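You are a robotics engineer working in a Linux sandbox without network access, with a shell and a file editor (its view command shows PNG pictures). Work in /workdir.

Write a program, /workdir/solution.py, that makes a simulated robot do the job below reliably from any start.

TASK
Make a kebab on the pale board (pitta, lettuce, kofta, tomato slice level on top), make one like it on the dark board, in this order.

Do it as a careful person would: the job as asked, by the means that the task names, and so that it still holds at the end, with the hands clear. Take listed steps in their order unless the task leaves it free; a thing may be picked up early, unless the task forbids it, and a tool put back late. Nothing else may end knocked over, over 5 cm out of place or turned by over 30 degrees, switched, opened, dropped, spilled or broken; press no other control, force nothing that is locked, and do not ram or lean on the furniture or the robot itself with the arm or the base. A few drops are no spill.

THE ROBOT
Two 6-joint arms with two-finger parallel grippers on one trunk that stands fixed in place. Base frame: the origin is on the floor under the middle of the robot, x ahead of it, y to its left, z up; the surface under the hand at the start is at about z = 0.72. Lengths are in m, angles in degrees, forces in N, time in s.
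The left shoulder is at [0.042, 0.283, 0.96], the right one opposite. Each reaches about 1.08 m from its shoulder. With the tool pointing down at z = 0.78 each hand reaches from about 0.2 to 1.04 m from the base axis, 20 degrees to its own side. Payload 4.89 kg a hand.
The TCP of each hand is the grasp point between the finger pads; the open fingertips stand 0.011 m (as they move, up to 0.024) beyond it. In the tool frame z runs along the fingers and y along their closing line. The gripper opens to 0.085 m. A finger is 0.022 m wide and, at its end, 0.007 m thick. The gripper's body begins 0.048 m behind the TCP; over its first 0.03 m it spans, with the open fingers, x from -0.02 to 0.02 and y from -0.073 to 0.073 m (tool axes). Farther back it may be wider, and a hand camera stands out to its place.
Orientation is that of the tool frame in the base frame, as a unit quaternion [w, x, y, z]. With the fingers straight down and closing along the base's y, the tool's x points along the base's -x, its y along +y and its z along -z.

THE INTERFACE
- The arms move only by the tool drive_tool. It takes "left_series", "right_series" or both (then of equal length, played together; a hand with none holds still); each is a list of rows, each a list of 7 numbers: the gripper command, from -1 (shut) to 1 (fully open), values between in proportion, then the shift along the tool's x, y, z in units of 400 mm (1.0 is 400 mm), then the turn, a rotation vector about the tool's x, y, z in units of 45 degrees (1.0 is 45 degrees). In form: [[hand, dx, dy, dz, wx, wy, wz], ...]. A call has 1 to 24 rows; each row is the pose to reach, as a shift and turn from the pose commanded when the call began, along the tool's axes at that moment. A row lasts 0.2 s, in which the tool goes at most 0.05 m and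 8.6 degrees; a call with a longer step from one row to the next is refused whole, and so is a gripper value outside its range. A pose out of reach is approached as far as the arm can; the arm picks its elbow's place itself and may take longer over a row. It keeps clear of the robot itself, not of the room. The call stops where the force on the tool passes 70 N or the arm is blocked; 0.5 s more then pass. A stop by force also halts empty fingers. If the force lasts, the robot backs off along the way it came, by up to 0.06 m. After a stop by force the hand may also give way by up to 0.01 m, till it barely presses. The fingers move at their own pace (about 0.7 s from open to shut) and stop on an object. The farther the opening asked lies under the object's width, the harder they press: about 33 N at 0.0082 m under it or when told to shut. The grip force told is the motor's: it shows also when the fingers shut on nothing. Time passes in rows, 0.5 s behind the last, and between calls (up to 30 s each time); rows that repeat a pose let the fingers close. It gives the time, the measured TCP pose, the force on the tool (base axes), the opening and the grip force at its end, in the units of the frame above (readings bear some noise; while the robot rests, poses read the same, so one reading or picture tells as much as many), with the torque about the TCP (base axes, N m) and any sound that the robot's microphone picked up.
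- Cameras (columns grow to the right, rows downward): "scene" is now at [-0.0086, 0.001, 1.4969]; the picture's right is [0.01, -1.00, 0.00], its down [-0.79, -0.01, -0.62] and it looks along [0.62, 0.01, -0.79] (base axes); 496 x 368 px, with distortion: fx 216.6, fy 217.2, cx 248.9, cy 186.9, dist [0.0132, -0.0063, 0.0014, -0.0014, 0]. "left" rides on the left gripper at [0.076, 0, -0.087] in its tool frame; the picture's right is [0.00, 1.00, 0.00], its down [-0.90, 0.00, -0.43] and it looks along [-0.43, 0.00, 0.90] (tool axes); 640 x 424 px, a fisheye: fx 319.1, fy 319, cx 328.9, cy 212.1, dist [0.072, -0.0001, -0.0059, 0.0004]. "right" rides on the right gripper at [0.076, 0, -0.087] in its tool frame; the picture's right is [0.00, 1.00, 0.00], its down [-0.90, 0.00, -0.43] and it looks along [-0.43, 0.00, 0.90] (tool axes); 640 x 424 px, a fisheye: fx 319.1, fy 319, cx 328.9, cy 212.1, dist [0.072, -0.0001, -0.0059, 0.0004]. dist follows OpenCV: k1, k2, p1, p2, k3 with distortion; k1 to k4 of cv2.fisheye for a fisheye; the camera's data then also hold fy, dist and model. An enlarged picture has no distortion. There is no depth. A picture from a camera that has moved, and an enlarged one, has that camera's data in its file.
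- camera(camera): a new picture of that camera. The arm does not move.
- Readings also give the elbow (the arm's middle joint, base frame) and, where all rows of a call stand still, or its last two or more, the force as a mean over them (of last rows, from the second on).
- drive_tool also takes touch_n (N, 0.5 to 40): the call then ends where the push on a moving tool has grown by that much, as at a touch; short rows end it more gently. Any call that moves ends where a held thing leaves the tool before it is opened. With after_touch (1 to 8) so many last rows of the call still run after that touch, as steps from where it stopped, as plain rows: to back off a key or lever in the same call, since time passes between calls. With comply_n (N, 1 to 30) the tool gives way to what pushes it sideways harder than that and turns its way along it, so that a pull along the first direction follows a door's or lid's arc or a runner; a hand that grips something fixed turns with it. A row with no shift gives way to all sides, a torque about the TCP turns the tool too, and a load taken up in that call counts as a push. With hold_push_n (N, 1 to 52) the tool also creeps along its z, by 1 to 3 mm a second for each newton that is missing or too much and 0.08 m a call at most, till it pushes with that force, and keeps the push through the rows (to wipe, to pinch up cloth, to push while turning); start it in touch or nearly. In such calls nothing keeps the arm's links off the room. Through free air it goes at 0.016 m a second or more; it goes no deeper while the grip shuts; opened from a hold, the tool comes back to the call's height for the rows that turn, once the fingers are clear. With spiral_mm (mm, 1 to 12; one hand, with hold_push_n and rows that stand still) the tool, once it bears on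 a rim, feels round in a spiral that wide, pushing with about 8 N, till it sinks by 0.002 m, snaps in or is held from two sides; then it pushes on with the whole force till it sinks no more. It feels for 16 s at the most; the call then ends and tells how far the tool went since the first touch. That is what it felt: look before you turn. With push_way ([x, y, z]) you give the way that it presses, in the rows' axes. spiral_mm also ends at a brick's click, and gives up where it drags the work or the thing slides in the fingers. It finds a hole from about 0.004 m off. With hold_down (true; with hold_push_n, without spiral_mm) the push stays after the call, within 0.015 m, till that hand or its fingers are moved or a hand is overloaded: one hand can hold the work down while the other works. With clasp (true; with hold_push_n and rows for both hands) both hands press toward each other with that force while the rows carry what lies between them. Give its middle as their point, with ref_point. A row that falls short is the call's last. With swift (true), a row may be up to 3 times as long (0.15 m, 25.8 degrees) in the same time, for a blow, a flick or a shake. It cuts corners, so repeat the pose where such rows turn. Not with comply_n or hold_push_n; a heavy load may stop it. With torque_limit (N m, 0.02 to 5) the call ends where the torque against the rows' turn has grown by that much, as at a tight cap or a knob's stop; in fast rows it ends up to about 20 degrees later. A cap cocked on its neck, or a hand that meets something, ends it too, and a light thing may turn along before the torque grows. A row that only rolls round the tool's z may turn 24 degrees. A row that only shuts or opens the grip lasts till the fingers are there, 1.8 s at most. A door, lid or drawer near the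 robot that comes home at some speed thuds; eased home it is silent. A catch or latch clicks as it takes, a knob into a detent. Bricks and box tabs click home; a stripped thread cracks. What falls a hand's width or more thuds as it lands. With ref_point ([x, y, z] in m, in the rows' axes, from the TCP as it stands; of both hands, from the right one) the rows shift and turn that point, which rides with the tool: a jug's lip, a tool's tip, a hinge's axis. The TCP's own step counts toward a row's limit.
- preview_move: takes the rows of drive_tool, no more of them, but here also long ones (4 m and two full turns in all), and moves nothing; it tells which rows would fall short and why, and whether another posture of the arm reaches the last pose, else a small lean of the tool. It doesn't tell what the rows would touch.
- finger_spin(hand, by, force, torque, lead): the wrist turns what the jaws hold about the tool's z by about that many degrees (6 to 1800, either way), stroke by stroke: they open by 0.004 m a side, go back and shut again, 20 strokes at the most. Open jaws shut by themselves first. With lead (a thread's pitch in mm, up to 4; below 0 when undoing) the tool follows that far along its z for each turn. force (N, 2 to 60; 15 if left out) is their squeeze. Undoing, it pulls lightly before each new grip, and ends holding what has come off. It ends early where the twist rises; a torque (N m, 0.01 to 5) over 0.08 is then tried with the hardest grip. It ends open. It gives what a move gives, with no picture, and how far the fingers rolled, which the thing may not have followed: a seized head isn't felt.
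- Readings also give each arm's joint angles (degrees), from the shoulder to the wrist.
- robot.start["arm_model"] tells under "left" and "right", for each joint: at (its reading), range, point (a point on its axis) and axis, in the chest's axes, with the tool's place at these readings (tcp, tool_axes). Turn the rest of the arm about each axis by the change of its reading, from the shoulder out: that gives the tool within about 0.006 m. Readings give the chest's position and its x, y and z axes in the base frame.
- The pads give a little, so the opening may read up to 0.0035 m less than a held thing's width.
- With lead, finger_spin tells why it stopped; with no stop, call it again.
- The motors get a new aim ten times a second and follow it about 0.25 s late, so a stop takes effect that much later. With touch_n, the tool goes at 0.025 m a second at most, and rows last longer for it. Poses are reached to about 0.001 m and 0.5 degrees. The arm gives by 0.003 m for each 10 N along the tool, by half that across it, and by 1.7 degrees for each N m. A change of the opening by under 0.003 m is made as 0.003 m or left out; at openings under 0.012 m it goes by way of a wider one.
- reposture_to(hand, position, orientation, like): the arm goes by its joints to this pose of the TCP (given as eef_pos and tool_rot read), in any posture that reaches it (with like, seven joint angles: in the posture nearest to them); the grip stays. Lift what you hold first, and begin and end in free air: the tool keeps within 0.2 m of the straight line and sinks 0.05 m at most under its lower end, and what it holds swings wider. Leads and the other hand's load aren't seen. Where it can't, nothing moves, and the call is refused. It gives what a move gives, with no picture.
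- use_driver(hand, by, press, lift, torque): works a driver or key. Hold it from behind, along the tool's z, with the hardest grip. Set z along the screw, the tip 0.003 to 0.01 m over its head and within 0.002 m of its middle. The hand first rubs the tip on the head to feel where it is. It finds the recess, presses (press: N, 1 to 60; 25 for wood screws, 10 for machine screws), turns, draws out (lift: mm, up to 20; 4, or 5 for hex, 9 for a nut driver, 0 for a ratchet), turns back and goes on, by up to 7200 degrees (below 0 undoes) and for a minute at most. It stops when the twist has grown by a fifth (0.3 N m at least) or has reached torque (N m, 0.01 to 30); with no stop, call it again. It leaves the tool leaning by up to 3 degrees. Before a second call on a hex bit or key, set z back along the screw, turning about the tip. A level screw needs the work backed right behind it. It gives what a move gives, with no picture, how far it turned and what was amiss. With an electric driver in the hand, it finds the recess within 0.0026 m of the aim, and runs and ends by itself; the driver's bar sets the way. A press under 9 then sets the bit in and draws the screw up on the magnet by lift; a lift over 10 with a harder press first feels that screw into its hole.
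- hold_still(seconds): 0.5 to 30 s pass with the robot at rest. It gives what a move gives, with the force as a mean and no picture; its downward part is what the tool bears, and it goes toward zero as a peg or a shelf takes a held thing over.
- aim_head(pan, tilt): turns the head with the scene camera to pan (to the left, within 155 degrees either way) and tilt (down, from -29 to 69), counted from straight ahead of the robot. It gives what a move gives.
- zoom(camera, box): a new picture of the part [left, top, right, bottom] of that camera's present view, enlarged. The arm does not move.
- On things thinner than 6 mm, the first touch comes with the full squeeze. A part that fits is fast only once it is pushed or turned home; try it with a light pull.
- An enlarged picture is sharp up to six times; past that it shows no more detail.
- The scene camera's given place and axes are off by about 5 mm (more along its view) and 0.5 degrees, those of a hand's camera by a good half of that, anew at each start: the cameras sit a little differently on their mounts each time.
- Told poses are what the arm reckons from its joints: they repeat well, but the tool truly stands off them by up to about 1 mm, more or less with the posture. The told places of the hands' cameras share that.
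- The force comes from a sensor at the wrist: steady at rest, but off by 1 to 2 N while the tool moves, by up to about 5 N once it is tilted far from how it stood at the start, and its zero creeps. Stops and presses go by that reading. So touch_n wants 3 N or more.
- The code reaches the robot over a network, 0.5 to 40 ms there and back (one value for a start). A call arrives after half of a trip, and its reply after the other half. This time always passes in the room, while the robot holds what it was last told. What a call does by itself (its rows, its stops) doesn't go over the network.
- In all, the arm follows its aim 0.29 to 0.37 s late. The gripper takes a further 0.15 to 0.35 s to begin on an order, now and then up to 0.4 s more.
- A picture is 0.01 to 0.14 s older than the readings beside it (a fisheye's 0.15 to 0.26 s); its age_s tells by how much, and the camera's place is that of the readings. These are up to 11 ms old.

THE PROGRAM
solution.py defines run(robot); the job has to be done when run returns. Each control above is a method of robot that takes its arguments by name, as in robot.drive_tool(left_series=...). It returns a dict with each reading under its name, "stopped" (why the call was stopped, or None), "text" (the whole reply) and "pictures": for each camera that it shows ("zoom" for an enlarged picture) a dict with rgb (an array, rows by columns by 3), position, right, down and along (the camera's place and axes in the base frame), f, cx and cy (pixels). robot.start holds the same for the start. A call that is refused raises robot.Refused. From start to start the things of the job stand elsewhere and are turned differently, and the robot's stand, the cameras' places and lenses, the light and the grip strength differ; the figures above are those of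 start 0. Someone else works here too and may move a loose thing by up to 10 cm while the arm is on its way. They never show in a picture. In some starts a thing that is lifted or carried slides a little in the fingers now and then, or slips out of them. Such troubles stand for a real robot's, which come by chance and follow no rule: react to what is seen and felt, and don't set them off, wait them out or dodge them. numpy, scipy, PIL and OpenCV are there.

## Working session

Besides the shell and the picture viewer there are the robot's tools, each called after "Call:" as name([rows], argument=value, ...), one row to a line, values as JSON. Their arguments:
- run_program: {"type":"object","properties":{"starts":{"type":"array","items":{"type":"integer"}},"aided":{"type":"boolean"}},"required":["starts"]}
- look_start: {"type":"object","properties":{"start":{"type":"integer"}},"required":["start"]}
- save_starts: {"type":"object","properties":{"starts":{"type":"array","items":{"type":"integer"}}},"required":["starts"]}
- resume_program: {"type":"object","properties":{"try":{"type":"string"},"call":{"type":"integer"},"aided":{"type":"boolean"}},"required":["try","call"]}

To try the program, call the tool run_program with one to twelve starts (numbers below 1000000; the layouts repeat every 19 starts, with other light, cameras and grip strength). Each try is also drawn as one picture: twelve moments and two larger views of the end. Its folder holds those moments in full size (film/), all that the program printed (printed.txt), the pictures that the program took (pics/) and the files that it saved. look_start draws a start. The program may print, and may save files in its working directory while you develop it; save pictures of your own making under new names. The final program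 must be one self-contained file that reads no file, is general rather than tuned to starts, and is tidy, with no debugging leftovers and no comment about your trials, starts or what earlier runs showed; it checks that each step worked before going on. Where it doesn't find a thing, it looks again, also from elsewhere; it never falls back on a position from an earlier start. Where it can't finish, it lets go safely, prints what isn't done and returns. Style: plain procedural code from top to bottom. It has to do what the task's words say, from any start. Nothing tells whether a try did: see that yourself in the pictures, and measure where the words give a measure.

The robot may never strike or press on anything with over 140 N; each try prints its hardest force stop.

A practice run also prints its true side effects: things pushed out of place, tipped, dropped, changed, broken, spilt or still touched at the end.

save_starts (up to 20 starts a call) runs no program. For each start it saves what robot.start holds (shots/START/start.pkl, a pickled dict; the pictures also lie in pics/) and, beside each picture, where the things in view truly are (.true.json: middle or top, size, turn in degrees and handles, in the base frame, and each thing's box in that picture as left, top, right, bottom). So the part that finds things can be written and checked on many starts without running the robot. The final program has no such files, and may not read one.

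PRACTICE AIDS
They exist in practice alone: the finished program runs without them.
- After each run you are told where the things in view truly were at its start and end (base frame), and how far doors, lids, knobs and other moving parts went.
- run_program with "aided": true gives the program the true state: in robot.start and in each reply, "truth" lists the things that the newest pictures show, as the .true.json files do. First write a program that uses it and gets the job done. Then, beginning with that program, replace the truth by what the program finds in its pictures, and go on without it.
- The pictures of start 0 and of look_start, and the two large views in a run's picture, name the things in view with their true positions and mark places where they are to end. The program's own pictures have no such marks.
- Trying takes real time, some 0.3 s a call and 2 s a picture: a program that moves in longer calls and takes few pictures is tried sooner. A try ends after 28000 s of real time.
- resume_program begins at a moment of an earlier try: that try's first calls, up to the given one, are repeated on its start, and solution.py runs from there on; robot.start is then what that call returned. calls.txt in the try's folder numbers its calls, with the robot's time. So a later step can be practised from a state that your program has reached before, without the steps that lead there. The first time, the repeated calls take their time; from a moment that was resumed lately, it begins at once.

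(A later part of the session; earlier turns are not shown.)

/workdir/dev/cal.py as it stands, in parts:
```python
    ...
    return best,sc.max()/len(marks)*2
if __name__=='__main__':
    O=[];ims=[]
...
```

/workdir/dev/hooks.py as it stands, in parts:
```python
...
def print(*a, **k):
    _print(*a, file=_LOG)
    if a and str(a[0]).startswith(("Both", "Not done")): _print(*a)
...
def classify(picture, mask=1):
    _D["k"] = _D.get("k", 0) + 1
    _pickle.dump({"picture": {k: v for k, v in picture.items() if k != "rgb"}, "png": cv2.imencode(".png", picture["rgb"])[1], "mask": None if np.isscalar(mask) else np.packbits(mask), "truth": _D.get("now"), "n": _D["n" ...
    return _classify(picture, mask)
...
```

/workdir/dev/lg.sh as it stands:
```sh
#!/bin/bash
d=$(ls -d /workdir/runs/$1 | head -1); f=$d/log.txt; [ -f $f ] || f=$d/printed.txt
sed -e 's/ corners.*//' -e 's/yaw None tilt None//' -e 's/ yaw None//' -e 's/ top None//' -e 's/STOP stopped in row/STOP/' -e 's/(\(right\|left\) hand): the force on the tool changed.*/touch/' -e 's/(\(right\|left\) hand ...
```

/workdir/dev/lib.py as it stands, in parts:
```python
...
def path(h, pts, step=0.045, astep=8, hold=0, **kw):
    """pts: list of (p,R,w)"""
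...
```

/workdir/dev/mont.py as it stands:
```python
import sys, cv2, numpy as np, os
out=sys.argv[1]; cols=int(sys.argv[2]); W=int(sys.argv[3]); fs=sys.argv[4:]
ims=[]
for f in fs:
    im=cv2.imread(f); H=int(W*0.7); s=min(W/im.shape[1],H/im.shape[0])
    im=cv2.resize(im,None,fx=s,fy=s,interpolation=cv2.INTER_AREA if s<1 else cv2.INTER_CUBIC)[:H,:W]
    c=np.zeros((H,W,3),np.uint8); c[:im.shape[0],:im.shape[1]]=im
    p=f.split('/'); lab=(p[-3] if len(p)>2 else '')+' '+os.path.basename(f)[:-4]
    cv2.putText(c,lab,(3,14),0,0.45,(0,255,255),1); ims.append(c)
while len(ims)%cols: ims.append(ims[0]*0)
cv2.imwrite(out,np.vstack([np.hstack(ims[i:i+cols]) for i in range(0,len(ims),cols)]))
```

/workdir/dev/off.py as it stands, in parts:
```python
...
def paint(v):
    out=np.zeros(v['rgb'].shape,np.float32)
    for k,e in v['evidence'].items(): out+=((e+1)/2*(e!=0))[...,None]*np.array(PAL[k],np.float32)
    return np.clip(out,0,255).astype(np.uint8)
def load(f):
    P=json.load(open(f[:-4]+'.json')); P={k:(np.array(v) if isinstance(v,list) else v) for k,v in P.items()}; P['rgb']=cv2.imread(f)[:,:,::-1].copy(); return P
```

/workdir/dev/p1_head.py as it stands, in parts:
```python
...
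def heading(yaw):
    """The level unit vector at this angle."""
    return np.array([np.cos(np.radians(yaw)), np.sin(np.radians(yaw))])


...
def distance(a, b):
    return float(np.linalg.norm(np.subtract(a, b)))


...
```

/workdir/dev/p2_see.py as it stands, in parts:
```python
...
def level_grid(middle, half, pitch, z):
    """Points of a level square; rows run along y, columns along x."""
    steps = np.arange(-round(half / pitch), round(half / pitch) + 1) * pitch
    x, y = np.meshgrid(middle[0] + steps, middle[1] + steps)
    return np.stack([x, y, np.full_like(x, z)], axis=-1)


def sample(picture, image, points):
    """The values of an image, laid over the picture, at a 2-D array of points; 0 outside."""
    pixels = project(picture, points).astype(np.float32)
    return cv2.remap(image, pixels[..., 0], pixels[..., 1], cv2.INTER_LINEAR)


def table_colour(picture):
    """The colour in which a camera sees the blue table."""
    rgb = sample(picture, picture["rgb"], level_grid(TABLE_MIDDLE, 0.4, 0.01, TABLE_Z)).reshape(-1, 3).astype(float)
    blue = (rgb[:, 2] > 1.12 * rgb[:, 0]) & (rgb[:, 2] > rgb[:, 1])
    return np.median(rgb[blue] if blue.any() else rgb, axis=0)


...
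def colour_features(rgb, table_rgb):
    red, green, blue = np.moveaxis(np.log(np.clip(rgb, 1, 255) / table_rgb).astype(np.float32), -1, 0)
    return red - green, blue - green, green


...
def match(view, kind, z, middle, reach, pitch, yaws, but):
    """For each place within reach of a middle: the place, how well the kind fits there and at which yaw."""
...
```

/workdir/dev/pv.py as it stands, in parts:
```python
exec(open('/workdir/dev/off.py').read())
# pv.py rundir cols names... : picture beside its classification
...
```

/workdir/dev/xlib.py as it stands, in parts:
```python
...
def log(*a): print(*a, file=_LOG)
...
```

```bash
cd /workdir/dev; ls /workdir/runs/016_start6/pics/*.png | sed 's/.*\///' | tr '\n' ' '; P=/workdir/runs/016_start6/pics; python mont.py /tmp/a.png 3 520 $P/008_left.png $P/011_left.png $P/039_zoom.png $P/168_left.png $P/17[0-9]_left.png $P/18[0-9]_left.png
```

```text
000_left.png 000_right.png 000_scene.png 004_scene.png 005_zoom.png 008_left.png 011_left.png 023_left.png 034_left.png 036_left.png 038_scene.png 039_zoom.png 042_left.png 045_left.png 057_left.png 068_left.png 077_left.png 089_left.png 094_right.png 096_right.png 105_right.png 113_right.png 116_right.png 119_right.png 127_right.png 135_right.png 138_right.png 141_right.png 149_right.png 156_right.png 161_left.png 163_left.png 165_scene.png 166_zoom.png 168_left.png 171_left.png 181_left.png 191_left.png 193_left.png 195_scene.png 196_zoom.png 198_left.png 200_left.png 202_left.png 204_left.png 208_right.png 210_right.png 212_right.png 214_right.png 
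```

View /tmp/a.png

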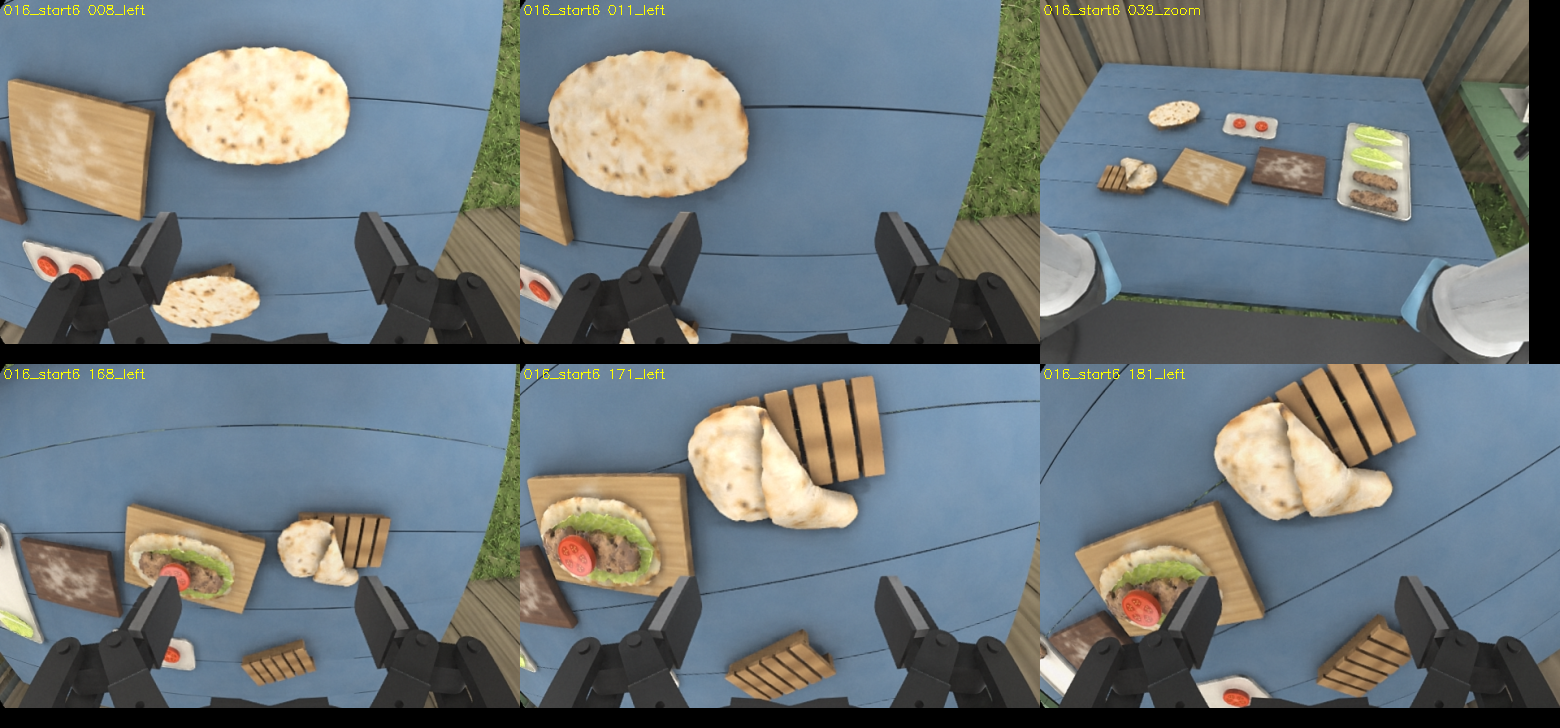

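```bash
cd /workdir/dev; ./lg.sh 016_start4 | awk '/#161 /{p=1} p{print}' | grep -v "spot:\|plan_drape" | sed -e 's/ F \[[^]]*\]//' | head -120
```

```text
 #161 t=184.2 l x21 p [0.3888, -0.0347, 0.7619] w 0.0016 gf 5.2 
 TRUTH t=184.2 warm pitta [0.482, -0.024, 0.742] top 0.756
 #162 t=185.7 l x1 p [0.3975, -0.0331, 0.7688] w 0.0221 gf 0.0 
 #163 t=186.9 l x3 p [0.3756, -0.0366, 0.7745] w 0.0221 gf 0.1 
 #164 t=188.2 l x3 p [0.3756, -0.0365, 0.8548] w 0.0221 gf 0.1 
 #166 t=190.0 l x6 p [0.4811, -0.0513, 0.8886] w 0.0848 gf 0.1 
 inspect: pitta [ 0.479 -0.022] yaw 8 z 0.7380 fit 0.45 | err [-3. 1.] tz 0.741
 lies_right: True
 add_layer: True
 #168 t=194.6 l x14 p [0.4502, 0.5593, 1.0099] w 0.0848 gf 0.1 
 #170 t=197.9 r x13 p [0.891, -0.2196, 0.8347] w 0.0851 gf 0.1 
 inspect: lettuce [ 0.873 -0.238] yaw 74 z 0.7240 fit 0.82 | err [2. 3.] tz 0.732 yaw -106.0
 choose_grip: {cost: -0.16, along: -0.038, turn: 0.0, width: 0.063, across: 0.0, opening: 0.079}
 #172 t=199.5 r x4 p [0.8626, -0.274, 0.7776] w 0.0794 gf 0.1 
 #174 t=200.5 r x1 p [0.8607, -0.2758, 0.7593] w 0.0794 gf 0.0 
 #175 t=203.0 r x11 p [0.861, -0.2763, 0.7383] w 0.0794 gf 0.2 STOP 10 touch
 #176 t=203.9 r x1 p [0.8598, -0.2764, 0.7456] w 0.0794 gf 0.0 
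 #177 t=206.7 r x1 p [0.8601, -0.2763, 0.7451] w 0.0634 gf 4.8 
 pick_filling: lettuce [ 0.871 -0.24 ] yaw 74 z 0.7252 fit 0.80 | err [1. 0.] tz 0.732 yaw -107.0
 #178 t=209.9 r x12 p [0.5248, -0.1429, 0.8383] w 0.0634 gf 4.6 
 TRUTH t=209.9 leaf [0.562, -0.137, 0.825] yaw -173.0 tilt 1
 follow_stack: False pitta [ 0.479 -0.022] yaw 8 z 0.7380 fit 0.45 | err [-3. 1.] tz 0.741
 #180 t=211.3 r x3 p [0.5251, -0.1431, 0.9181] w 0.0634 gf 5.1 
 TRUTH t=211.3 leaf [0.563, -0.137, 0.905] yaw -173.0 tilt 1
 follow_stack: False pitta [ 0.479 -0.022] yaw 8 z 0.7380 fit 0.45 | err [-3. 1.] tz 0.741
 #182 t=214.1 r x6 p [0.4899, 0.1046, 0.8782] w 0.0634 gf 4.7 
 TRUTH t=214.1 leaf [0.528, 0.11, 0.865] yaw -173.0 tilt 1
 follow_stack: False pitta [ 0.479 -0.022] yaw 8 z 0.7380 fit 0.45 | err [-3. 1.] tz 0.741
 #184 t=220.2 r x22 p [0.4894, 0.1048, 0.772] w 0.0634 gf 5.3 
 TRUTH t=220.2 leaf [0.527, 0.11, 0.759] yaw -173.0 tilt 1
 #185 t=222.1 r x6 p [0.4895, 0.1047, 0.7473] w 0.0627 gf 3.6 STOP 6 touch
 TRUTH t=222.1 leaf [0.528, 0.11, 0.74] yaw -173.0 tilt 10
 #186 t=223.6 r x1 p [0.4895, 0.1047, 0.7473] w 0.0851 gf 0.1 
 TRUTH t=223.6 leaf [0.531, 0.105, 0.731] yaw 177.0 tilt 15
 #187 t=224.6 r x2 p [0.4896, 0.1046, 0.7971] w 0.0851 gf 0.0 
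 #189 t=225.9 r x3 p [0.5192, 0.1086, 0.835] w 0.0851 gf 0.0 
 #191 t=227.0 r x2 p [0.5622, 0.1057, 0.8351] w 0.0851 gf 0.0 
 inspect: lettuce [0.5315 0.1067] yaw -2 z 0.7240 fit 0.81 | err [0.5 1.7] tz 0.731 yaw 177.0
 choose_grip: {cost: -0.06, along: -0.05, turn: 0.0, width: 0.058, across: 0.0, opening: 0.074}
 #193 t=228.8 r x5 p [0.4816, 0.1088, 0.7791] w 0.0739 gf 0.0 
 #195 t=229.8 r x1 p [0.4798, 0.1068, 0.7612] w 0.0739 gf 0.0 
 #196 t=232.6 r x11 p [0.48, 0.1073, 0.7359] w 0.0739 gf 0.0 STOP 11 touch
 #197 t=233.5 r x1 p [0.4791, 0.1059, 0.7418] w 0.0739 gf 0.0 
 #198 t=235.1 r x1 p [0.479, 0.106, 0.7418] w 0.0579 gf 0.1 
 #199 t=236.6 r x1 p [0.479, 0.106, 0.7418] w 0.055 gf 0.1 
 #200 t=238.0 r x1 p [0.479, 0.106, 0.7418] w 0.0512 gf 0.0 STOP 1 LOST
 TRUTH t=238.0 leaf [0.535, 0.105, 0.73] yaw 175.0 tilt 14
 #201 t=238.8 r x1 p [0.479, 0.1061, 0.7421] w 0.0493 gf 2.0 
 #202 t=240.1 r x1 p [0.4792, 0.1059, 0.7429] w 0.0442 gf 0.2 
 TRUTH t=240.1 leaf [0.547, 0.104, 0.732] yaw 176.0 tilt 17
 #203 t=242.1 r x1 p [0.479, 0.1054, 0.7431] w 0.0429 gf 0.1 STOP 1 LOST
 TRUTH t=242.1 leaf [0.554, 0.104, 0.732] yaw 177.0 tilt 17
 #204 t=243.5 r x1 p [0.4789, 0.1055, 0.7431] w 0.0736 gf 0.0 
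 pick_filling: None
 #206 t=245.4 r x6 p [0.5615, 0.1055, 0.8348] w 0.0851 gf 0.1 
 inspect: lettuce [0.5565 0.1057] yaw -2 z 0.7240 fit 0.77 | err [2.5 1.7] tz 0.732 yaw 177.0
 choose_grip: {cost: 0.2573, along: -0.06, turn: 0.0, width: 0.049, across: 0.0, opening: 0.057}
 #208 t=247.0 r x4 p [0.4963, 0.1083, 0.783] w 0.0573 gf 0.1 
 #210 t=247.9 r x1 p [0.4918, 0.1059, 0.7652] w 0.0573 gf 0.1 
 #211 t=250.8 r x11 p [0.4926, 0.1065, 0.7404] w 0.0573 gf 0.1 STOP 11 touch
 #212 t=251.6 r x1 p [0.4923, 0.1053, 0.7436] w 0.0573 gf 0.1 
 #213 t=252.8 r x1 p [0.4924, 0.1054, 0.7436] w 0.0493 gf 0.0 
 #214 t=254.3 r x1 p [0.4924, 0.1054, 0.7436] w 0.0464 gf 0.2 
 #215 t=255.8 r x1 p [0.4924, 0.1054, 0.7437] w 0.0432 gf 1.7 
 #216 t=256.7 r x1 p [0.4924, 0.1054, 0.7438] w 0.0384 gf 1.5 STOP 1 LOST
 TRUTH t=256.7 leaf [0.558, 0.102, 0.734] yaw 176.0 tilt 25
 #217 t=257.8 r x1 p [0.4924, 0.1054, 0.7439] w 0.0358 gf 0.8 
 #218 t=258.8 r x1 p [0.4925, 0.1055, 0.7443] w 0.0323 gf 1.4 
 TRUTH t=258.8 leaf [0.562, 0.1, 0.74] yaw 174.0 tilt 34
 #219 t=260.1 r x1 p [0.4924, 0.1053, 0.7439] w 0.0573 gf 0.0 
 TRUTH t=260.1 leaf [0.564, 0.103, 0.732] yaw 176.0 tilt 18
 pick_filling: None
 #221 t=261.9 r x6 p [0.5865, 0.1051, 0.8347] w 0.0851 gf 0.0 
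 inspect: lettuce [0.5665 0.1057] yaw -3 z 0.7240 fit 0.79 | err [2.5 2.7] tz 0.732 yaw 176.0
 choose_grip: {cost: 0.6288, along: -0.06, turn: 0.0, width: 0.049, across: 0.0, opening: 0.057}
 #223 t=263.7 r x5 p [0.5062, 0.1089, 0.7834] w 0.0573 gf 0.1 
 #225 t=264.6 r x1 p [0.5057, 0.1048, 0.7656] w 0.0573 gf 0.1 
 #226 t=266.3 r x11 p [0.5055, 0.1049, 0.7568] w 0.0573 gf 0.0 STOP 6 touch
 pick_filling: None
 #228 t=268.1 r x6 p [0.5967, 0.1038, 0.8346] w 0.0851 gf 0.0 
 inspect: lettuce [0.5665 0.1057] yaw 356 z 0.7240 fit 0.80 | err [2.5 2.7] tz 0.732 yaw 175.0
 choose_grip: {cost: 0.7685, along: -0.07, turn: 0.0, width: 0.038, across: 0.0, opening: 0.046}
 #230 t=269.9 r x5 p [0.4967, 0.1101, 0.7853] w 0.0461 gf 0.1 
 #232 t=270.9 r x1 p [0.4967, 0.1035, 0.7672] w 0.0461 gf 0.0 
 #233 t=273.8 r x11 p [0.497, 0.1041, 0.7426] w 0.0461 gf 0.5 STOP 11 touch
 #234 t=274.6 r x1 p [0.4955, 0.1038, 0.7455] w 0.0461 gf 0.1 
 #235 t=275.8 r x1 p [0.4955, 0.1039, 0.7456] w 0.0384 gf 0.1 
 #236 t=276.9 r x1 p [0.4955, 0.1039, 0.7457] w 0.0333 gf 0.0 
 TRUTH t=276.9 leaf [0.566, 0.101, 0.738] yaw 177.0 tilt 28
 #237 t=277.9 r x1 p [0.4957, 0.104, 0.7461] w 0.0304 gf 0.6 
 #238 t=279.0 r x1 p [0.4956, 0.1043, 0.7465] w 0.0282 gf 1.9 
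 #239 t=280.2 r x1 p [0.4955, 0.1044, 0.7471] w 0.025 gf 2.1 
 #240 t=281.4 r x1 p [0.4956, 0.1044, 0.7477] w 0.0224 gf 3.2 
 TRUTH t=281.4 leaf [0.567, 0.098, 0.742] yaw 178.0 tilt 35
 #241 t=283.5 r x1 p [0.4955, 0.1042, 0.7483] w 0.0464 gf 0.2 
 TRUTH t=283.5 leaf [0.568, 0.102, 0.732] yaw -180.0 tilt 19
 pick_filling: None
 #243 t=285.4 r x6 p [0.5964, 0.1032, 0.8346] w 0.0851 gf 0.0 
 inspect: lettuce [0.5705 0.1047] yaw 1 z 0.7240 fit 0.77 | err [2.5 2.7] tz 0.732 yaw -180.0
 choose_grip: {cost: 0.4961, along: -0.06, turn: 0.0, width: 0.049, across: -0.002, opening: 0.061}
 #245 t=287.2 r x5 p [0.5096, 0.1019, 0.7819] w 0.0611 gf 0.1 
 #247 t=288.2 r x1 p [0.5098, 0.0955, 0.7642] w 0.0611 gf 0.0 
 #248 t=290.1 r x11 p [0.5092, 0.0956, 0.7512] w 0.0611 gf 0.4 STOP 7 touch
 #249 t=291.0 r x1 p [0.5102, 0.0956, 0.7553] w 0.0611 gf 0.0 
 #250 t=292.2 r x1 p [0.5101, 0.0956, 0.7553] w 0.0493 gf 0.2 
 #251 t=293.7 r x1 p [0.5101, 0.0956, 0.7553] w 0.0464 gf 0.1 
 #252 t=295.2 r x1 p [0.5101, 0.0956, 0.7553] w 0.0422 gf 0.0 
 #253 t=296.6 r x1 p [0.5101, 0.0956, 0.7553] w 0.039 gf 0.1 
 #254 t=298.1 r x1 p [0.5101, 0.0956, 0.7553] w 0.0365 gf 0.1 
 TRUTH t=298.1 leaf [0.571, 0.1, 0.734] yaw -172.0 tilt 23
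 #255 t=299.6 r x1 p [0.5101, 0.0956, 0.7553] w 0.0333 gf 0.1 
 #256 t=300.8 r x1 p [0.5101, 0.0956, 0.7553] w 0.0611 gf 0.0 
 pick_filling: None
 #258 t=302.7 r x6 p [0.6009, 0.105, 0.8342] w 0.0851 gf 0.0 
 inspect: lettuce [0.5745 0.1037] yaw 11 z 0.7240 fit 0.72 | err [2.5 3.7] tz 0.734 yaw -171.0
 choose_grip: {cost: 0.3837, along: -0.07, turn: 0.0, width: 0.038, across: 0.0, opening: 0.05}
 #260 t=304.5 r x5 p [0.5059, 0.0905, 0.7847] w 0.0506 gf 0.1 
 #262 t=305.5 r x1 p [0.5079, 0.0855, 0.7668] w 0.0506 gf 0.0 
 #263 t=307.2 r x11 p [0.5078, 0.0855, 0.758] w 0.0506 gf 0.1 STOP 6 touch
 #264 t=308.0 r x1 p [0.5079, 0.0855, 0.7616] w 0.0506 gf 0.0 
```

```bash
cd /workdir/dev; cat off.py; ls /workdir/runs/016_start4/*.pkl | sed 's/.*view//' | tr '\n' ' '
cat > vv.py <<'E'
exec(open('/workdir/dev/off.py').read())
import pickle
def loadview(f):
    d=pickle.load(open(f,'rb')); P=dict(d['picture']); P['rgb']=cv2.imdecode(d['png'],1)
    m=1 if d['mask'] is None else np.unpackbits(d['mask'])[:P['rgb'].shape[0]*P['rgb'].shape[1]].reshape(P['rgb'].shape[:2])
    return classify(P,m), d
if __name__=='__main__':
    cols=int(sys.argv[1]); ims=[]; d=None
    for n in sys.argv[2:]:
        if not n.isdigit(): d=n; continue
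        v,_=loadview(f'/workdir/runs/{d}/view{int(n):03d}.pkl')
        im=cv2.resize(np.hstack([v['rgb'][...,::-1],paint(v)]),(800,265),interpolation=cv2.INTER_AREA); cv2.putText(im,d+' '+n,(3,14),0,.5,(0,255,255),1); ims.append(im)
    while len(ims)%cols: ims.append(ims[0]*0)
    cv2.imwrite('/tmp/a.png',np.vstack([np.hstack(ims[i:i+cols]) for i in range(0,len(ims),cols)]))
E
python vv.py 2 016_start4 167 179 181 183 016_start6 146 57
```

```text
exec(open('/workdir/dev/p1_head.py').read()); exec(open('/workdir/dev/p2_see.py').read())
import pickle, json, glob, time, sys
PAL={'table':(120,60,0),'china':(255,255,255),'trivet':(0,90,160),'pale board':(0,200,255),'dark board':(90,0,90),'pitta':(255,255,0),'lettuce':(0,255,0),'kofta':(255,0,255),'tomato':(0,0,255)}
def paint(v):
    out=np.zeros(v['rgb'].shape,np.float32)
    for k,e in v['evidence'].items(): out+=((e+1)/2*(e!=0))[...,None]*np.array(PAL[k],np.float32)
    return np.clip(out,0,255).astype(np.uint8)
def load(f):
    P=json.load(open(f[:-4]+'.json')); P={k:(np.array(v) if isinstance(v,list) else v) for k,v in P.items()}; P['rgb']=cv2.imread(f)[:,:,::-1].copy(); return P
004.pkl 007.pkl 009.pkl 020.pkl 029.pkl 035.pkl 037.pkl 047.pkl 049.pkl 051.pkl 060.pkl 062.pkl 064.pkl 071.pkl 078.pkl 081.pkl 083.pkl 090.pkl 097.pkl 100.pkl 102.pkl 109.pkl 116.pkl 120.pkl 122.pkl 148.pkl 158.pkl 167.pkl 171.pkl 173.pkl 179.pkl 181.pkl 183.pkl 190.pkl 192.pkl 194.pkl 207.pkl 209.pkl 222.pkl 224.pkl 229.pkl 231.pkl 244.pkl 246.pkl 259.pkl 261.pkl 274.pkl 276.pkl 
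```

View /tmp/a.png

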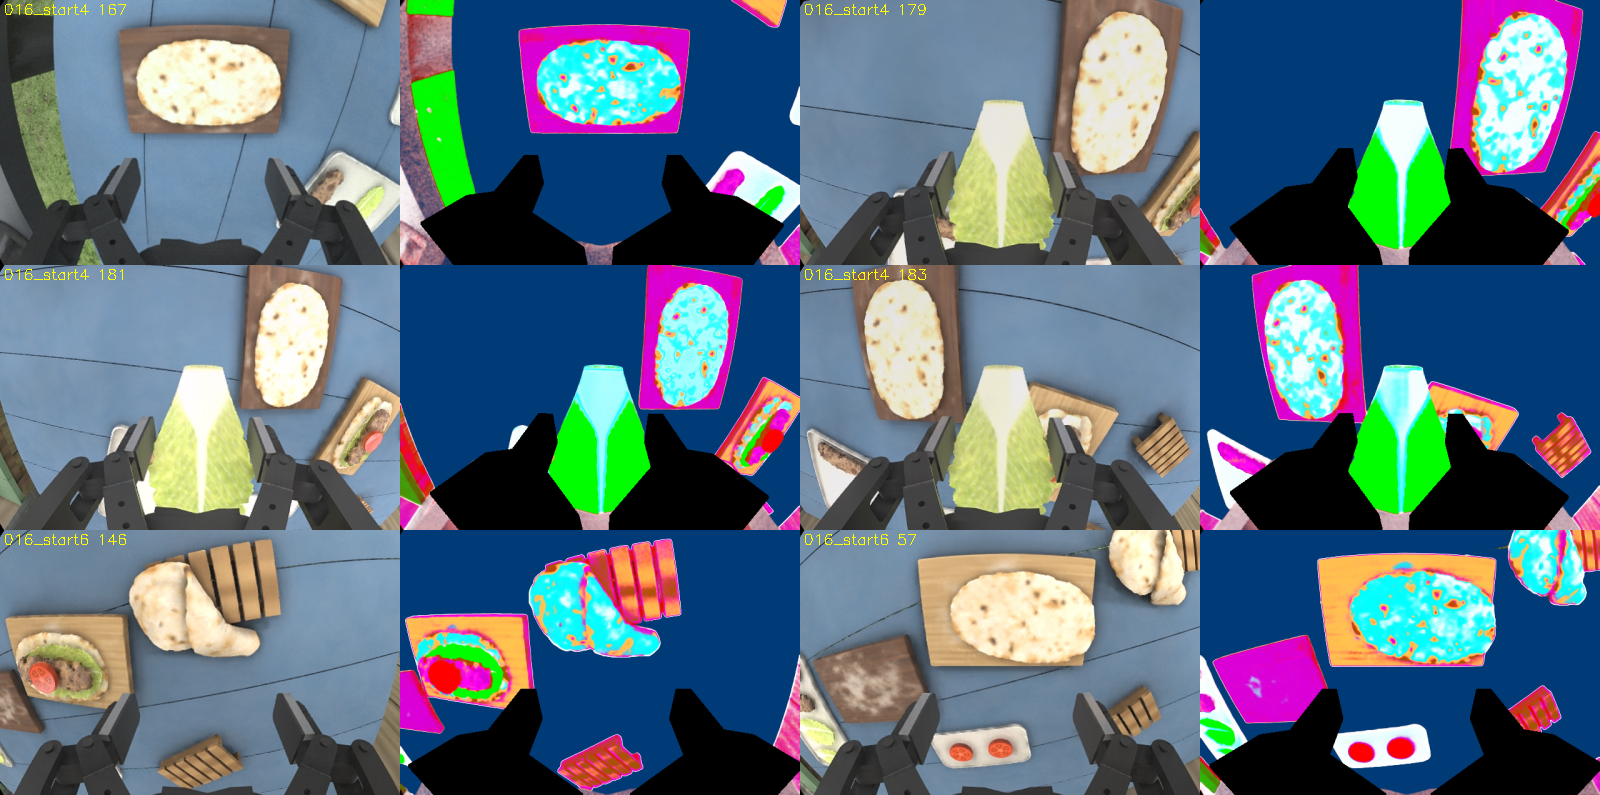

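```bash
cd /workdir/dev; cat > cs.py <<'E'
__name__='x'
exec(open('vv.py').read())
K = {'warm pitta': 'pitta', 'cos lettuce leaf': 'lettuce', 'lamb kofta': 'kofta', 'tomato slice': 'tomato'}
rows=[]
for f in sorted(glob.glob('/workdir/runs/016_start*/view*.pkl')):
    d=pickle.load(open(f,'rb'))
    if not d['truth']: continue
    T=d['truth']; P=dict(d['picture']); P['rgb']=cv2.imdecode(d['png'],1)
    m=np.ones(P['rgb'].shape[:2],np.uint8) if d['mask'] is None else np.unpackbits(d['mask'])[:P['rgb'].shape[0]*P['rgb'].shape[1]].reshape(P['rgb'].shape[:2])
    tb=table_colour(P); rgb=cv2.GaussianBlur(P['rgb'].astype(np.float32),(0,0),1.0)
    for t in T:
        c=np.array(t['centre'])
        others=[o for o in T if o is not t and o['name'] in K and distance(o['centre'][:2],c[:2])<0.07]
        if t['name']=='warm pitta' and t['top_z']-c[2]<0.008 and not others:
            g=level_grid(c[:2],0.03,0.002,c[2]+0.003); nm='pitta'
        elif t['name']=='white fillings tray':
            th=dict(xy=c[:2],yaw=t['yaw']); a,b=np.meshgrid([-0.088,-0.085,0.085,0.088],np.linspace(-0.14,0.14,60))
            xy=th['xy']+a[...,None]*heading(t['yaw'])+b[...,None]*heading(t['yaw']+90); g=np.dstack([xy,np.full(a.shape,0.725)]); nm='china'
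        else: continue
        ok=(sample(P,m.astype(np.float32),g)>0.99)&((g-P['position'])@P['along']>0.05)
        if ok.mean()<(0.9 if nm=='pitta' else 0.4): continue
        px=sample(P,rgb,g)[ok]
        rows.append((nm,f[14:-4],d['mask'] is None,tb,np.median(px,axis=0),px))
pickle.dump(rows,open('/tmp/cs.pkl','wb'))
for nm in ('pitta','china'):
    R=[r for r in rows if r[0]==nm]; R.sort(key=lambda r:r[3][1]); print(nm,len(R))
    for r in R[::max(1,len(R)//22)]:
        print(r[1],'S' if r[2] else ' ',r[3].round(),r[4].round(),np.round(colour_features(r[4],r[3]),2))
E
python cs.py
```

```text
pitta 175
016_start12/view004 S [61. 79. 96.] [153. 141. 118.] [ 0.34 -0.37  0.58]
016_start8/view042   [ 85. 106. 126.] [199. 183. 155.] [ 0.3  -0.34  0.55]
016_start10/view004 S [ 91. 111. 133.] [219. 195. 165.] [ 0.32 -0.35  0.56]
016_start11/view004 S [ 89. 112. 134.] [223. 204. 174.] [ 0.32 -0.34  0.6 ]
016_start11/view106   [ 93. 113. 132.] [223. 197. 166.] [ 0.32 -0.33  0.56]
016_start5/view102   [103. 113. 126.] [251. 204. 163.] [ 0.3  -0.34  0.59]
016_start1/view004 S [ 94. 115. 140.] [227. 203. 174.] [ 0.31 -0.35  0.57]
016_start3/view055   [ 94. 116. 137.] [230. 211. 178.] [ 0.3  -0.33  0.6 ]
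016_start11/view009   [100. 119. 138.] [221. 194. 159.] [ 0.3  -0.35  0.49]
016_start7/view007   [ 97. 121. 143.] [241. 225. 189.] [ 0.29 -0.34  0.62]
016_start6/view074   [100. 123. 144.] [249. 224. 189.] [ 0.31 -0.33  0.6 ]
016_start7/view009   [100. 124. 146.] [226. 205. 170.] [ 0.31 -0.35  0.5 ]
016_start2/view007   [106. 126. 147.] [250. 219. 183.] [ 0.31 -0.33  0.55]
016_start11/view044   [107. 128. 150.] [252. 222. 183.] [ 0.31 -0.35  0.55]
016_start13/view062   [103. 129. 155.] [240. 221. 191.] [ 0.31 -0.33  0.54]
016_start4/view120   [101. 130. 156.] [238. 233. 203.] [ 0.28 -0.32  0.58]
016_start6/view057   [107. 131. 153.] [255. 240. 202.] [ 0.26 -0.33  0.61]
016_start4/view148   [104. 133. 160.] [246. 245. 213.] [ 0.25 -0.32  0.61]
016_start4/view246   [109. 134. 161.] [229. 226. 201.] [ 0.22 -0.3   0.52]
016_start6/view036   [110. 135. 158.] [254. 237. 201.] [ 0.27 -0.32  0.56]
016_start4/view071   [111. 137. 163.] [240. 228. 193.] [ 0.26 -0.34  0.51]
016_start4/view261   [112. 138. 165.] [234. 230. 204.] [ 0.22 -0.3   0.51]
016_start4/view167   [109. 140. 169.] [250. 253. 224.] [ 0.24 -0.31  0.59]
016_start8/view101   [113. 142. 170.] [254. 244. 208.] [ 0.27 -0.34  0.54]
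016_start4/view244   [120. 148. 177.] [249. 246. 228.] [ 0.22 -0.26  0.51]
china 215
016_start12/view004 S [61. 79. 96.] [130. 130. 121.] [ 0.25 -0.27  0.5 ]
016_start1/view141   [ 76.  99. 122.] [172. 175. 170.] [ 0.25 -0.23  0.57]
016_start3/view165   [ 84. 104. 124.] [198. 193. 182.] [ 0.24 -0.23  0.62]
016_start10/view103   [ 87. 107. 126.] [230. 223. 212.] [ 0.24 -0.21  0.73]
016_start8/view191   [ 87. 109. 130.] [205. 202. 191.] [ 0.24 -0.23  0.62]
016_start13/view004 S [ 91. 112. 134.] [193. 189. 175.] [ 0.23 -0.25  0.52]
016_start7/view152   [ 90. 113. 135.] [196. 193. 179.] [ 0.24 -0.25  0.54]
016_start2/view134   [ 97. 115. 135.] [206. 193. 177.] [ 0.23 -0.25  0.52]
016_start7/view240   [ 96. 116. 137.] [201. 193. 182.] [ 0.23 -0.23  0.51]
016_start12/view073   [ 94. 118. 143.] [213. 211. 203.] [ 0.24 -0.23  0.58]
016_start3/view146   [ 97. 119. 141.] [221. 215. 203.] [ 0.23 -0.23  0.59]
016_start10/view067   [100. 121. 142.] [202. 195. 175.] [ 0.23 -0.27  0.48]
016_start11/view057   [100. 122. 144.] [208. 199. 187.] [ 0.24 -0.23  0.49]
016_start6/view004 S [ 99. 123. 145.] [183. 184. 164.] [ 0.22 -0.28  0.4 ]
016_start2/view138   [107. 124. 143.] [249. 230. 211.] [ 0.23 -0.23  0.62]
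016_start12/view044   [100. 125. 152.] [215. 213. 205.] [ 0.23 -0.24  0.53]
016_start10/view035   [103. 126. 147.] [227. 217. 203.] [ 0.24 -0.23  0.55]
016_start4/view051   [105. 127. 151.] [234. 231. 230.] [ 0.2  -0.18  0.6 ]
016_start13/view175   [100. 129. 157.] [225. 228. 217.] [ 0.24 -0.24  0.57]
016_start8/view121   [103. 130. 157.] [222. 221. 209.] [ 0.24 -0.24  0.53]
016_start6/view171   [108. 132. 154.] [188. 184. 171.] [ 0.22 -0.22  0.33]
016_start4/view109   [108. 134. 160.] [193. 184. 173.] [ 0.26 -0.24  0.32]
016_start6/view180   [111. 138. 164.] [236. 232. 218.] [ 0.23 -0.24  0.52]
016_start8/view020   [111. 141. 169.] [211. 212. 201.] [ 0.24 -0.23  0.41]
```

```bash
cd /workdir/dev; cat > /tmp/mv.py <<'E'
import re,glob,sys,numpy as np
for d in sorted(glob.glob('/workdir/runs/'+sys.argv[1])):
    import os
    f=d+'/log.txt' if os.path.exists(d+'/log.txt') else d+'/printed.txt'
    L=open(f).read().split('\n'); hand={}; seen=[]
    for i,l in enumerate(L):
        m=re.match(r'\s+#\d+ t=([\d.]+) ([lr]) rows \d+ p \[([^\]]*)\].* gf ([\d.]+)',l)
        if m: hand[m[2]]=(np.array(eval(m[3])),float(m[4]))
        m=re.match(r'\s+TRUTH t=(\S+) (.*?) \[([^\]]*)\](.*?) top',l)
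        if m:
            c=np.array(eval(m[3])); 
            if m[1]!='0.0':
                dm=min([np.linalg.norm(h[0]-c) for h in hand.values()] or [9])
                if (dm>0.13 and c[2]<0.8) or any(k in m[2] for k in ('board','tray','dish','trivet')): print(d[14:],m[1],m[2],c,m[4],'hand %.2f'%dm)
E
python /tmp/mv.py '01[1-6]_*'
```

```text
016_start10 113.2 cos lettuce leaf [ 0.714 -0.18   0.734]  yaw -106.0 tilt 9 hand 0.37
016_start13 67.9 cos lettuce leaf [0.69  0.189 0.728]  yaw -125.0 tilt 4 hand 0.14
016_start2 10.8 white tomato dish [0.859 0.03  0.724]  yaw -120.0 tilt 0 hand 0.35
016_start6 24.6 warm pitta [0.541 0.384 0.746]  yaw None tilt None hand 0.24
016_start6 81.3 warm pitta [0.562 0.2   0.741]  yaw None tilt None hand 0.15
016_start6 205.4 slatted trivet [0.515 0.424 0.736]  yaw -91.0 tilt 4 hand 0.07
016_start6 208.3 slatted trivet [0.507 0.418 0.734]  yaw -93.0 tilt 0 hand 0.08
016_start6 217.9 slatted trivet [0.509 0.422 0.734]  yaw -93.0 tilt 0 hand 0.10
016_start7 22.8 slatted trivet [0.574 0.469 0.734]  yaw -91.0 tilt 0 hand 0.10
016_start7 46.5 white tomato dish [0.786 0.059 0.724]  yaw -80.0 tilt 0 hand 0.43
016_start7 117.8 lamb kofta [ 0.56  -0.201  0.737]  yaw None tilt None hand 0.14
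```

```bash
cd /workdir/dev; for s in 2 7; do ./lg.sh 016_start$s | grep -n "dish\|tomato slice" | head -8; done; ./lg.sh 016_start13 | sed -n '/#4[0-9] /,/#8[0-9] /p' | grep -v "spot:" | sed -e 's/ F \[[^]]*\]//' | head -60; cat /workdir/runs/016_start7/printed.txt | tail -3; ls /workdir/runs/016_start7
```

```text
7: TRUTH t=0.0 tomato slice [0.878, 0.063, 0.729] top 0.733
8: TRUTH t=0.0 tomato slice [0.841, -0.003, 0.729] top 0.733
30: TRUTH t=10.8 white tomato dish [0.859, 0.03, 0.724] yaw -120.0 tilt 0
160: TRUTH t=139.6 tomato slice [0.563, 0.21, 0.821] top 0.826
164: TRUTH t=141.3 tomato slice [0.483, 0.234, 0.795] top 0.799
166: TRUTH t=143.2 tomato slice [0.483, 0.235, 0.772] top 0.776
275: TRUTH t=255.0 tomato slice [0.752, 0.009, 0.821] top 0.826
279: TRUTH t=256.7 tomato slice [0.67, -0.018, 0.793] top 0.798
7: TRUTH t=0.0 tomato slice [0.779, 0.096, 0.729] top 0.733
8: TRUTH t=0.0 tomato slice [0.792, 0.021, 0.729] top 0.733
67: TRUTH t=46.5 white tomato dish [0.786, 0.059, 0.724] yaw -80.0 tilt 0
194: TRUTH t=165.6 tomato slice [0.568, 0.2, 0.822] top 0.827
198: TRUTH t=167.2 tomato slice [0.485, 0.22, 0.794] top 0.799
200: TRUTH t=169.2 tomato slice [0.485, 0.221, 0.772] top 0.777
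343: TRUTH t=317.4 tomato slice [0.561, 0.038, 0.823] top 0.828
347: TRUTH t=319.1 tomato slice [0.511, -0.031, 0.795] top 0.8
 #40 t=61.4 r x1 p [0.6647, -0.3359, 0.7466] w 0.0651 gf 1.8 STOP 1 LOST
 #41 t=64.0 r x1 p [0.6647, -0.3358, 0.7471] w 0.0573 gf 7.6 
 pick_filling: lettuce [ 0.663 -0.298] yaw 92 z 0.7259 fit 0.77 | err [-0. -2.] tz 0.732 yaw -89.0
 #42 t=67.9 r x14 p [0.6404, 0.1297, 0.8396] w 0.0577 gf 0.0 STOP 14 LOST
 TRUTH t=67.9 leaf [0.69, 0.189, 0.728] yaw -125.0 tilt 4
 #44 t=68.9 r x1 p [0.661, 0.1512, 0.8354] w 0.0853 gf 0.2 
 #46 t=70.3 r x2 p [0.703, 0.2101, 0.8351] w 0.0853 gf 0.1 
 inspect: lettuce [0.6884 0.1867] yaw 56 z 0.7240 fit 0.75 | err [-2.6 -2.3] tz 0.728 yaw -124.0
 choose_grip: {cost: -0.16, along: -0.038, turn: 0.0, width: 0.063, across: 0.0, opening: 0.079}
 #48 t=72.0 r x4 p [0.6673, 0.1551, 0.7775] w 0.079 gf 0.0 
 #50 t=73.0 r x1 p [0.6661, 0.1516, 0.7588] w 0.079 gf 0.1 
 #51 t=75.9 r x11 p [0.666, 0.152, 0.7329] w 0.079 gf 0.2 STOP 11 touch
 #52 t=76.8 r x1 p [0.6663, 0.1509, 0.7405] w 0.079 gf 0.0 
 #53 t=78.2 r x1 p [0.6664, 0.1509, 0.7405] w 0.0632 gf 0.1 
 #54 t=79.7 r x1 p [0.6663, 0.1509, 0.7405] w 0.0605 gf 0.1 
 #55 t=81.3 r x1 p [0.6664, 0.1509, 0.7406] w 0.0567 gf 1.0 
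 #56 t=82.6 r x1 p [0.6664, 0.151, 0.7409] w 0.0549 gf 6.2 
 pick_filling: lettuce [0.6864 0.1837] yaw 58 z 0.7198 fit 0.71 | err [-3.6 -5.3] tz 0.728 yaw -124.0
 #57 t=84.6 r x5 p [0.6403, 0.1292, 0.8401] w 0.0524 gf 0.0 STOP 5 LOST
 TRUTH t=84.6 leaf [0.681, 0.176, 0.73] yaw -118.0 tilt 11
 #59 t=86.2 r x1 p [0.6613, 0.15, 0.8351] w 0.0853 gf 0.2 
 #61 t=87.8 r x3 p [0.6905, 0.1999, 0.8353] w 0.0853 gf 0.2 
 inspect: lettuce [0.6774 0.1732] yaw 63 z 0.7240 fit 0.75 | err [-2.6 -3.8] tz 0.728 yaw -118.0
 choose_grip: {cost: -0.16, along: -0.038, turn: 0.0, width: 0.063, across: 0.0, opening: 0.079}
 #63 t=89.5 r x4 p [0.6603, 0.1392, 0.7766] w 0.079 gf 0.0 
 #65 t=90.6 r x1 p [0.6591, 0.1373, 0.7598] w 0.079 gf 0.0 
 #66 t=93.5 r x11 p [0.659, 0.1372, 0.733] w 0.079 gf 0.2 STOP 11 touch
 #67 t=94.5 r x1 p [0.6582, 0.1371, 0.74] w 0.079 gf 0.0 
 #68 t=95.8 r x1 p [0.6582, 0.137, 0.7401] w 0.0632 gf 0.0 
 #69 t=97.3 r x1 p [0.6582, 0.137, 0.74] w 0.0605 gf 0.1 
 #70 t=98.9 r x1 p [0.6582, 0.137, 0.7401] w 0.0573 gf 0.1 
 #71 t=100.5 r x1 p [0.6584, 0.1375, 0.7409] w 0.0521 gf 27.4 
 pick_filling: lettuce [0.6754 0.1712] yaw 64 z 0.7199 fit 0.71 | err [-3.6 -5.8] tz 0.728 yaw -120.0
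 #72 t=101.3 r x3 p [0.6504, 0.1335, 0.7822] w 0.0533 gf 0.1 STOP 2 LOST
 #74 t=103.4 r x3 p [0.6668, 0.1584, 0.8349] w 0.0853 gf 0.1 
 #76 t=104.7 r x2 p [0.6904, 0.1993, 0.8352] w 0.0853 gf 0.1 
 inspect: lettuce [0.6774 0.1745] yaw 61 z 0.7240 fit 0.71 | err [-1.6 -2.5] tz 0.728 yaw -120.0
 choose_grip: {cost: -0.16, along: -0.038, turn: 0.0, width: 0.063, across: 0.0, opening: 0.079}
 #78 t=106.3 r x4 p [0.6588, 0.1411, 0.7766] w 0.079 gf 0.1 
 #80 t=107.4 r x1 p [0.6563, 0.1371, 0.7591] w 0.079 gf 0.1 
  #248 t=329.2 r rows 13 p [0.4504, -0.5607, 1.0108] F [0.6, 0.6, 0.1] w 0.0848 gf 0.2   
Both kebabs are made.
real 1798256173.95821 871.2623403072357 robot 329.2
calls.txt
film
film.png
pics
printed.txt
solution.py
view004.pkl
view007.pkl
view009.pkl
view020.pkl
view022.pkl
view033.pkl
view042.pkl
view046.pkl
view048.pkl
view057.pkl
view064.pkl
view067.pkl
view069.pkl
view078.pkl
view080.pkl
view089.pkl
view091.pkl
view093.pkl
view095.pkl
view100.pkl
view102.pkl
view109.pkl
view116.pkl
view119.pkl
view121.pkl
view128.pkl
view135.pkl
view139.pkl
view141.pkl
view152.pkl
view161.pkl
view165.pkl
view167.pkl
view175.pkl
view182.pkl
view185.pkl
view187.pkl
view195.pkl
view202.pkl
view205.pkl
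view207.pkl
view216.pkl
view218.pkl
view220.pkl
view229.pkl
view231.pkl
view233.pkl
view240.pkl
view247.pkl
```

```bash
cd /workdir/dev; cat > /tmp/fin.py <<'E'
import pickle,glob,sys,numpy as np
for d in sorted(glob.glob('/workdir/runs/'+sys.argv[1])):
    fs=sorted(glob.glob(d+'/view*.pkl')); 
    if not fs: continue
    T=pickle.load(open(fs[-1],'rb'))['truth'] or []
    out=[]
    for t in T:
        if t['name']=='tomato slice' and t['centre'][2]>0.76:
            k=min([o for o in T if o['name']=='lamb kofta'],key=lambda o:np.linalg.norm(np.subtract(o['centre'],t['centre'])))
            out.append(f"tom z {t['centre'][2]} h {t['top_z']-t['centre'][2]:.3f} d {np.round(1000*np.subtract(t['centre'],k['centre']))} kof h {k['top_z']-k['centre'][2]:.3f}")
    print(d[14:],out)
print([t for t in T if t['name'] in('tomato slice','lamb kofta')][:4])
E
python /tmp/fin.py '016_*'; ./lg.sh 016_start5 | tail -22 | cut -c1-150
```

```text
016_start1 ['tom z 0.77 h 0.005 d [ 6.  3. 14.] kof h 0.012', 'tom z 0.77 h 0.004 d [-7.  6. 14.] kof h 0.010']
016_start10 []
016_start11 ['tom z 0.77 h 0.005 d [ 5.  1. 14.] kof h 0.011', 'tom z 0.77 h 0.004 d [ 0.  2. 14.] kof h 0.010']
016_start12 ['tom z 0.77 h 0.005 d [ 1. -1. 14.] kof h 0.010', 'tom z 0.77 h 0.006 d [ 1. -3. 14.] kof h 0.011']
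016_start13 ['tom z 0.77 h 0.005 d [ 2.  2. 13.] kof h 0.009', 'tom z 0.77 h 0.006 d [ 1.  4. 14.] kof h 0.011']
016_start2 ['tom z 0.77 h 0.006 d [ 0.  0. 14.] kof h 0.012', 'tom z 0.77 h 0.004 d [ 1. -2. 14.] kof h 0.010']
016_start3 ['tom z 0.77 h 0.004 d [ 0.  4. 14.] kof h 0.010', 'tom z 0.772 h 0.006 d [11.  5. 14.] kof h 0.017']
016_start4 ['tom z 0.77 h 0.005 d [ 0.  0. 14.] kof h 0.010']
016_start5 []
016_start6 ['tom z 0.77 h 0.004 d [ 0.  0. 14.] kof h 0.010']
016_start7 ['tom z 0.77 h 0.004 d [-7.  2. 14.] kof h 0.010', 'tom z 0.77 h 0.005 d [ 1. -1. 14.] kof h 0.011']
016_start8 ['tom z 0.77 h 0.006 d [-1.  2. 13.] kof h 0.011', 'tom z 0.77 h 0.004 d [ 1.  5. 14.] kof h 0.010']
[{'name': 'lamb kofta', 'centre': [0.459, -0.168, 0.757], 'corners': [[0.458, -0.107, 0.758], [0.426, -0.123, 0.752], [0.457, -0.231, 0.754], [0.492, -0.209, 0.754]], 'top_z': 0.768}, {'name': 'lamb kofta', 'centre': [0.564, 0.078, 0.756], 'corners': [[0.557, 0.138, 0.756], [0.54, 0.024, 0.753], [0.576, 0.021, 0.753], [0.579, 0.144, 0.753]], 'top_z': 0.766}, {'name': 'tomato slice', 'centre': [0.458, -0.166, 0.77], 'corners': [[0.452, -0.144, 0.77], [0.437, -0.172, 0.772], [0.464, -0.188, 0.77], [0.479, -0.16, 0.769]], 'top_z': 0.776}, {'name': 'tomato slice', 'centre': [0.565, 0.083, 0.77], 'corners': [[0.552, 0.101, 0.769], [0.547, 0.07, 0.77], [0.578, 0.065, 0.77], [0.583, 0.096, 0.769]], 'top_z': 0.774}]
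 #93 t=124.3 r x6 p [0.6359, 0.1684, 0.8007] F [-0.8, 0.3, -0.3] w 0.0308 gf 4.0 
 TRUTH t=124.3 lamb kofta [0.632, 0.168, 0.776] top 0.792
 #94 t=126.2 r x6 p [0.6364, 0.1683, 0.779] F [-0.6, -0.7, 0.0] w 0.0308 gf 4.3 
 TRUTH t=126.2 lamb kofta [0.632, 0.168, 0.759] top 0.77
 #95 t=127.4 r x1 p [0.6364, 0.1683, 0.7791] F [-0.3, -0.5, 0.5] w 0.0534 gf 0.0 
 #96 t=128.6 r x3 p [0.6361, 0.1683, 0.8088] F [-0.5, 0.0, -0.6] w 0.0534 gf 0.0 
 #98 t=130.4 r x3 p [0.666, 0.1696, 0.8616] F [-0.9, 0.3, 0.2] w 0.085 gf 0.0 
 spot: kofta [0.632 0.169] yaw 2 z 0.7495 fit 0.59 | err [0. 1.] tz 0.756
 inspect: kofta [0.632 0.169] yaw 2 z 0.7495 fit 0.59 | err [0. 1.] tz 0.756
 lies_right: True
 add_layer: True
 #101 t=132.3 r x6 p [0.828, 0.0854, 0.8416] F [-0.3, 0.1, 0.0] w 0.085 gf 0.1 
 spot: tomato [0.873 0.063] yaw 0 z 0.7240 fit 0.83 | err [1. 1.] tz 0.729
 inspect: tomato [0.873 0.063] yaw 0 z 0.7240 fit 0.83 | err [1. 1.] tz 0.729
 choose_grip: {cost: -0.16, along: 0.0, turn: 0.0, width: 0.045, across: 0.0, opening: 0.061}
 #103 t=133.9 r x4 p [0.8302, 0.0828, 0.842] F [-0.8, 0.4, 0.4] w 0.0612 gf 0.0 
 spot: tomato [0.874 0.062] yaw 0 z 0.7240 fit 0.82 | err [2. 0.] tz 0.729
 #105 t=134.8 r x4 p [0.8325, 0.0813, 0.8418] F [-0.5, 0.0, 0.4] w 0.0612 gf 0.0 
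 #106 t=136.8 r x22 p [0.837, 0.077, 0.8245] F [-0.5, -0.3, 0.6] w 0.0612 gf 0.0 
 #107 t=141.3 r x19 p [0.4499, -0.56, 1.0119] F [-0.5, 0.2, -0.1] w 0.085 gf 0.0 
Not done: the kebabs are unfinished, as the robot refused a call (row 1 steps farther than a row can; nothing moved).
real 1798256174.9476056 318.0993468761444 robot 141.3
```

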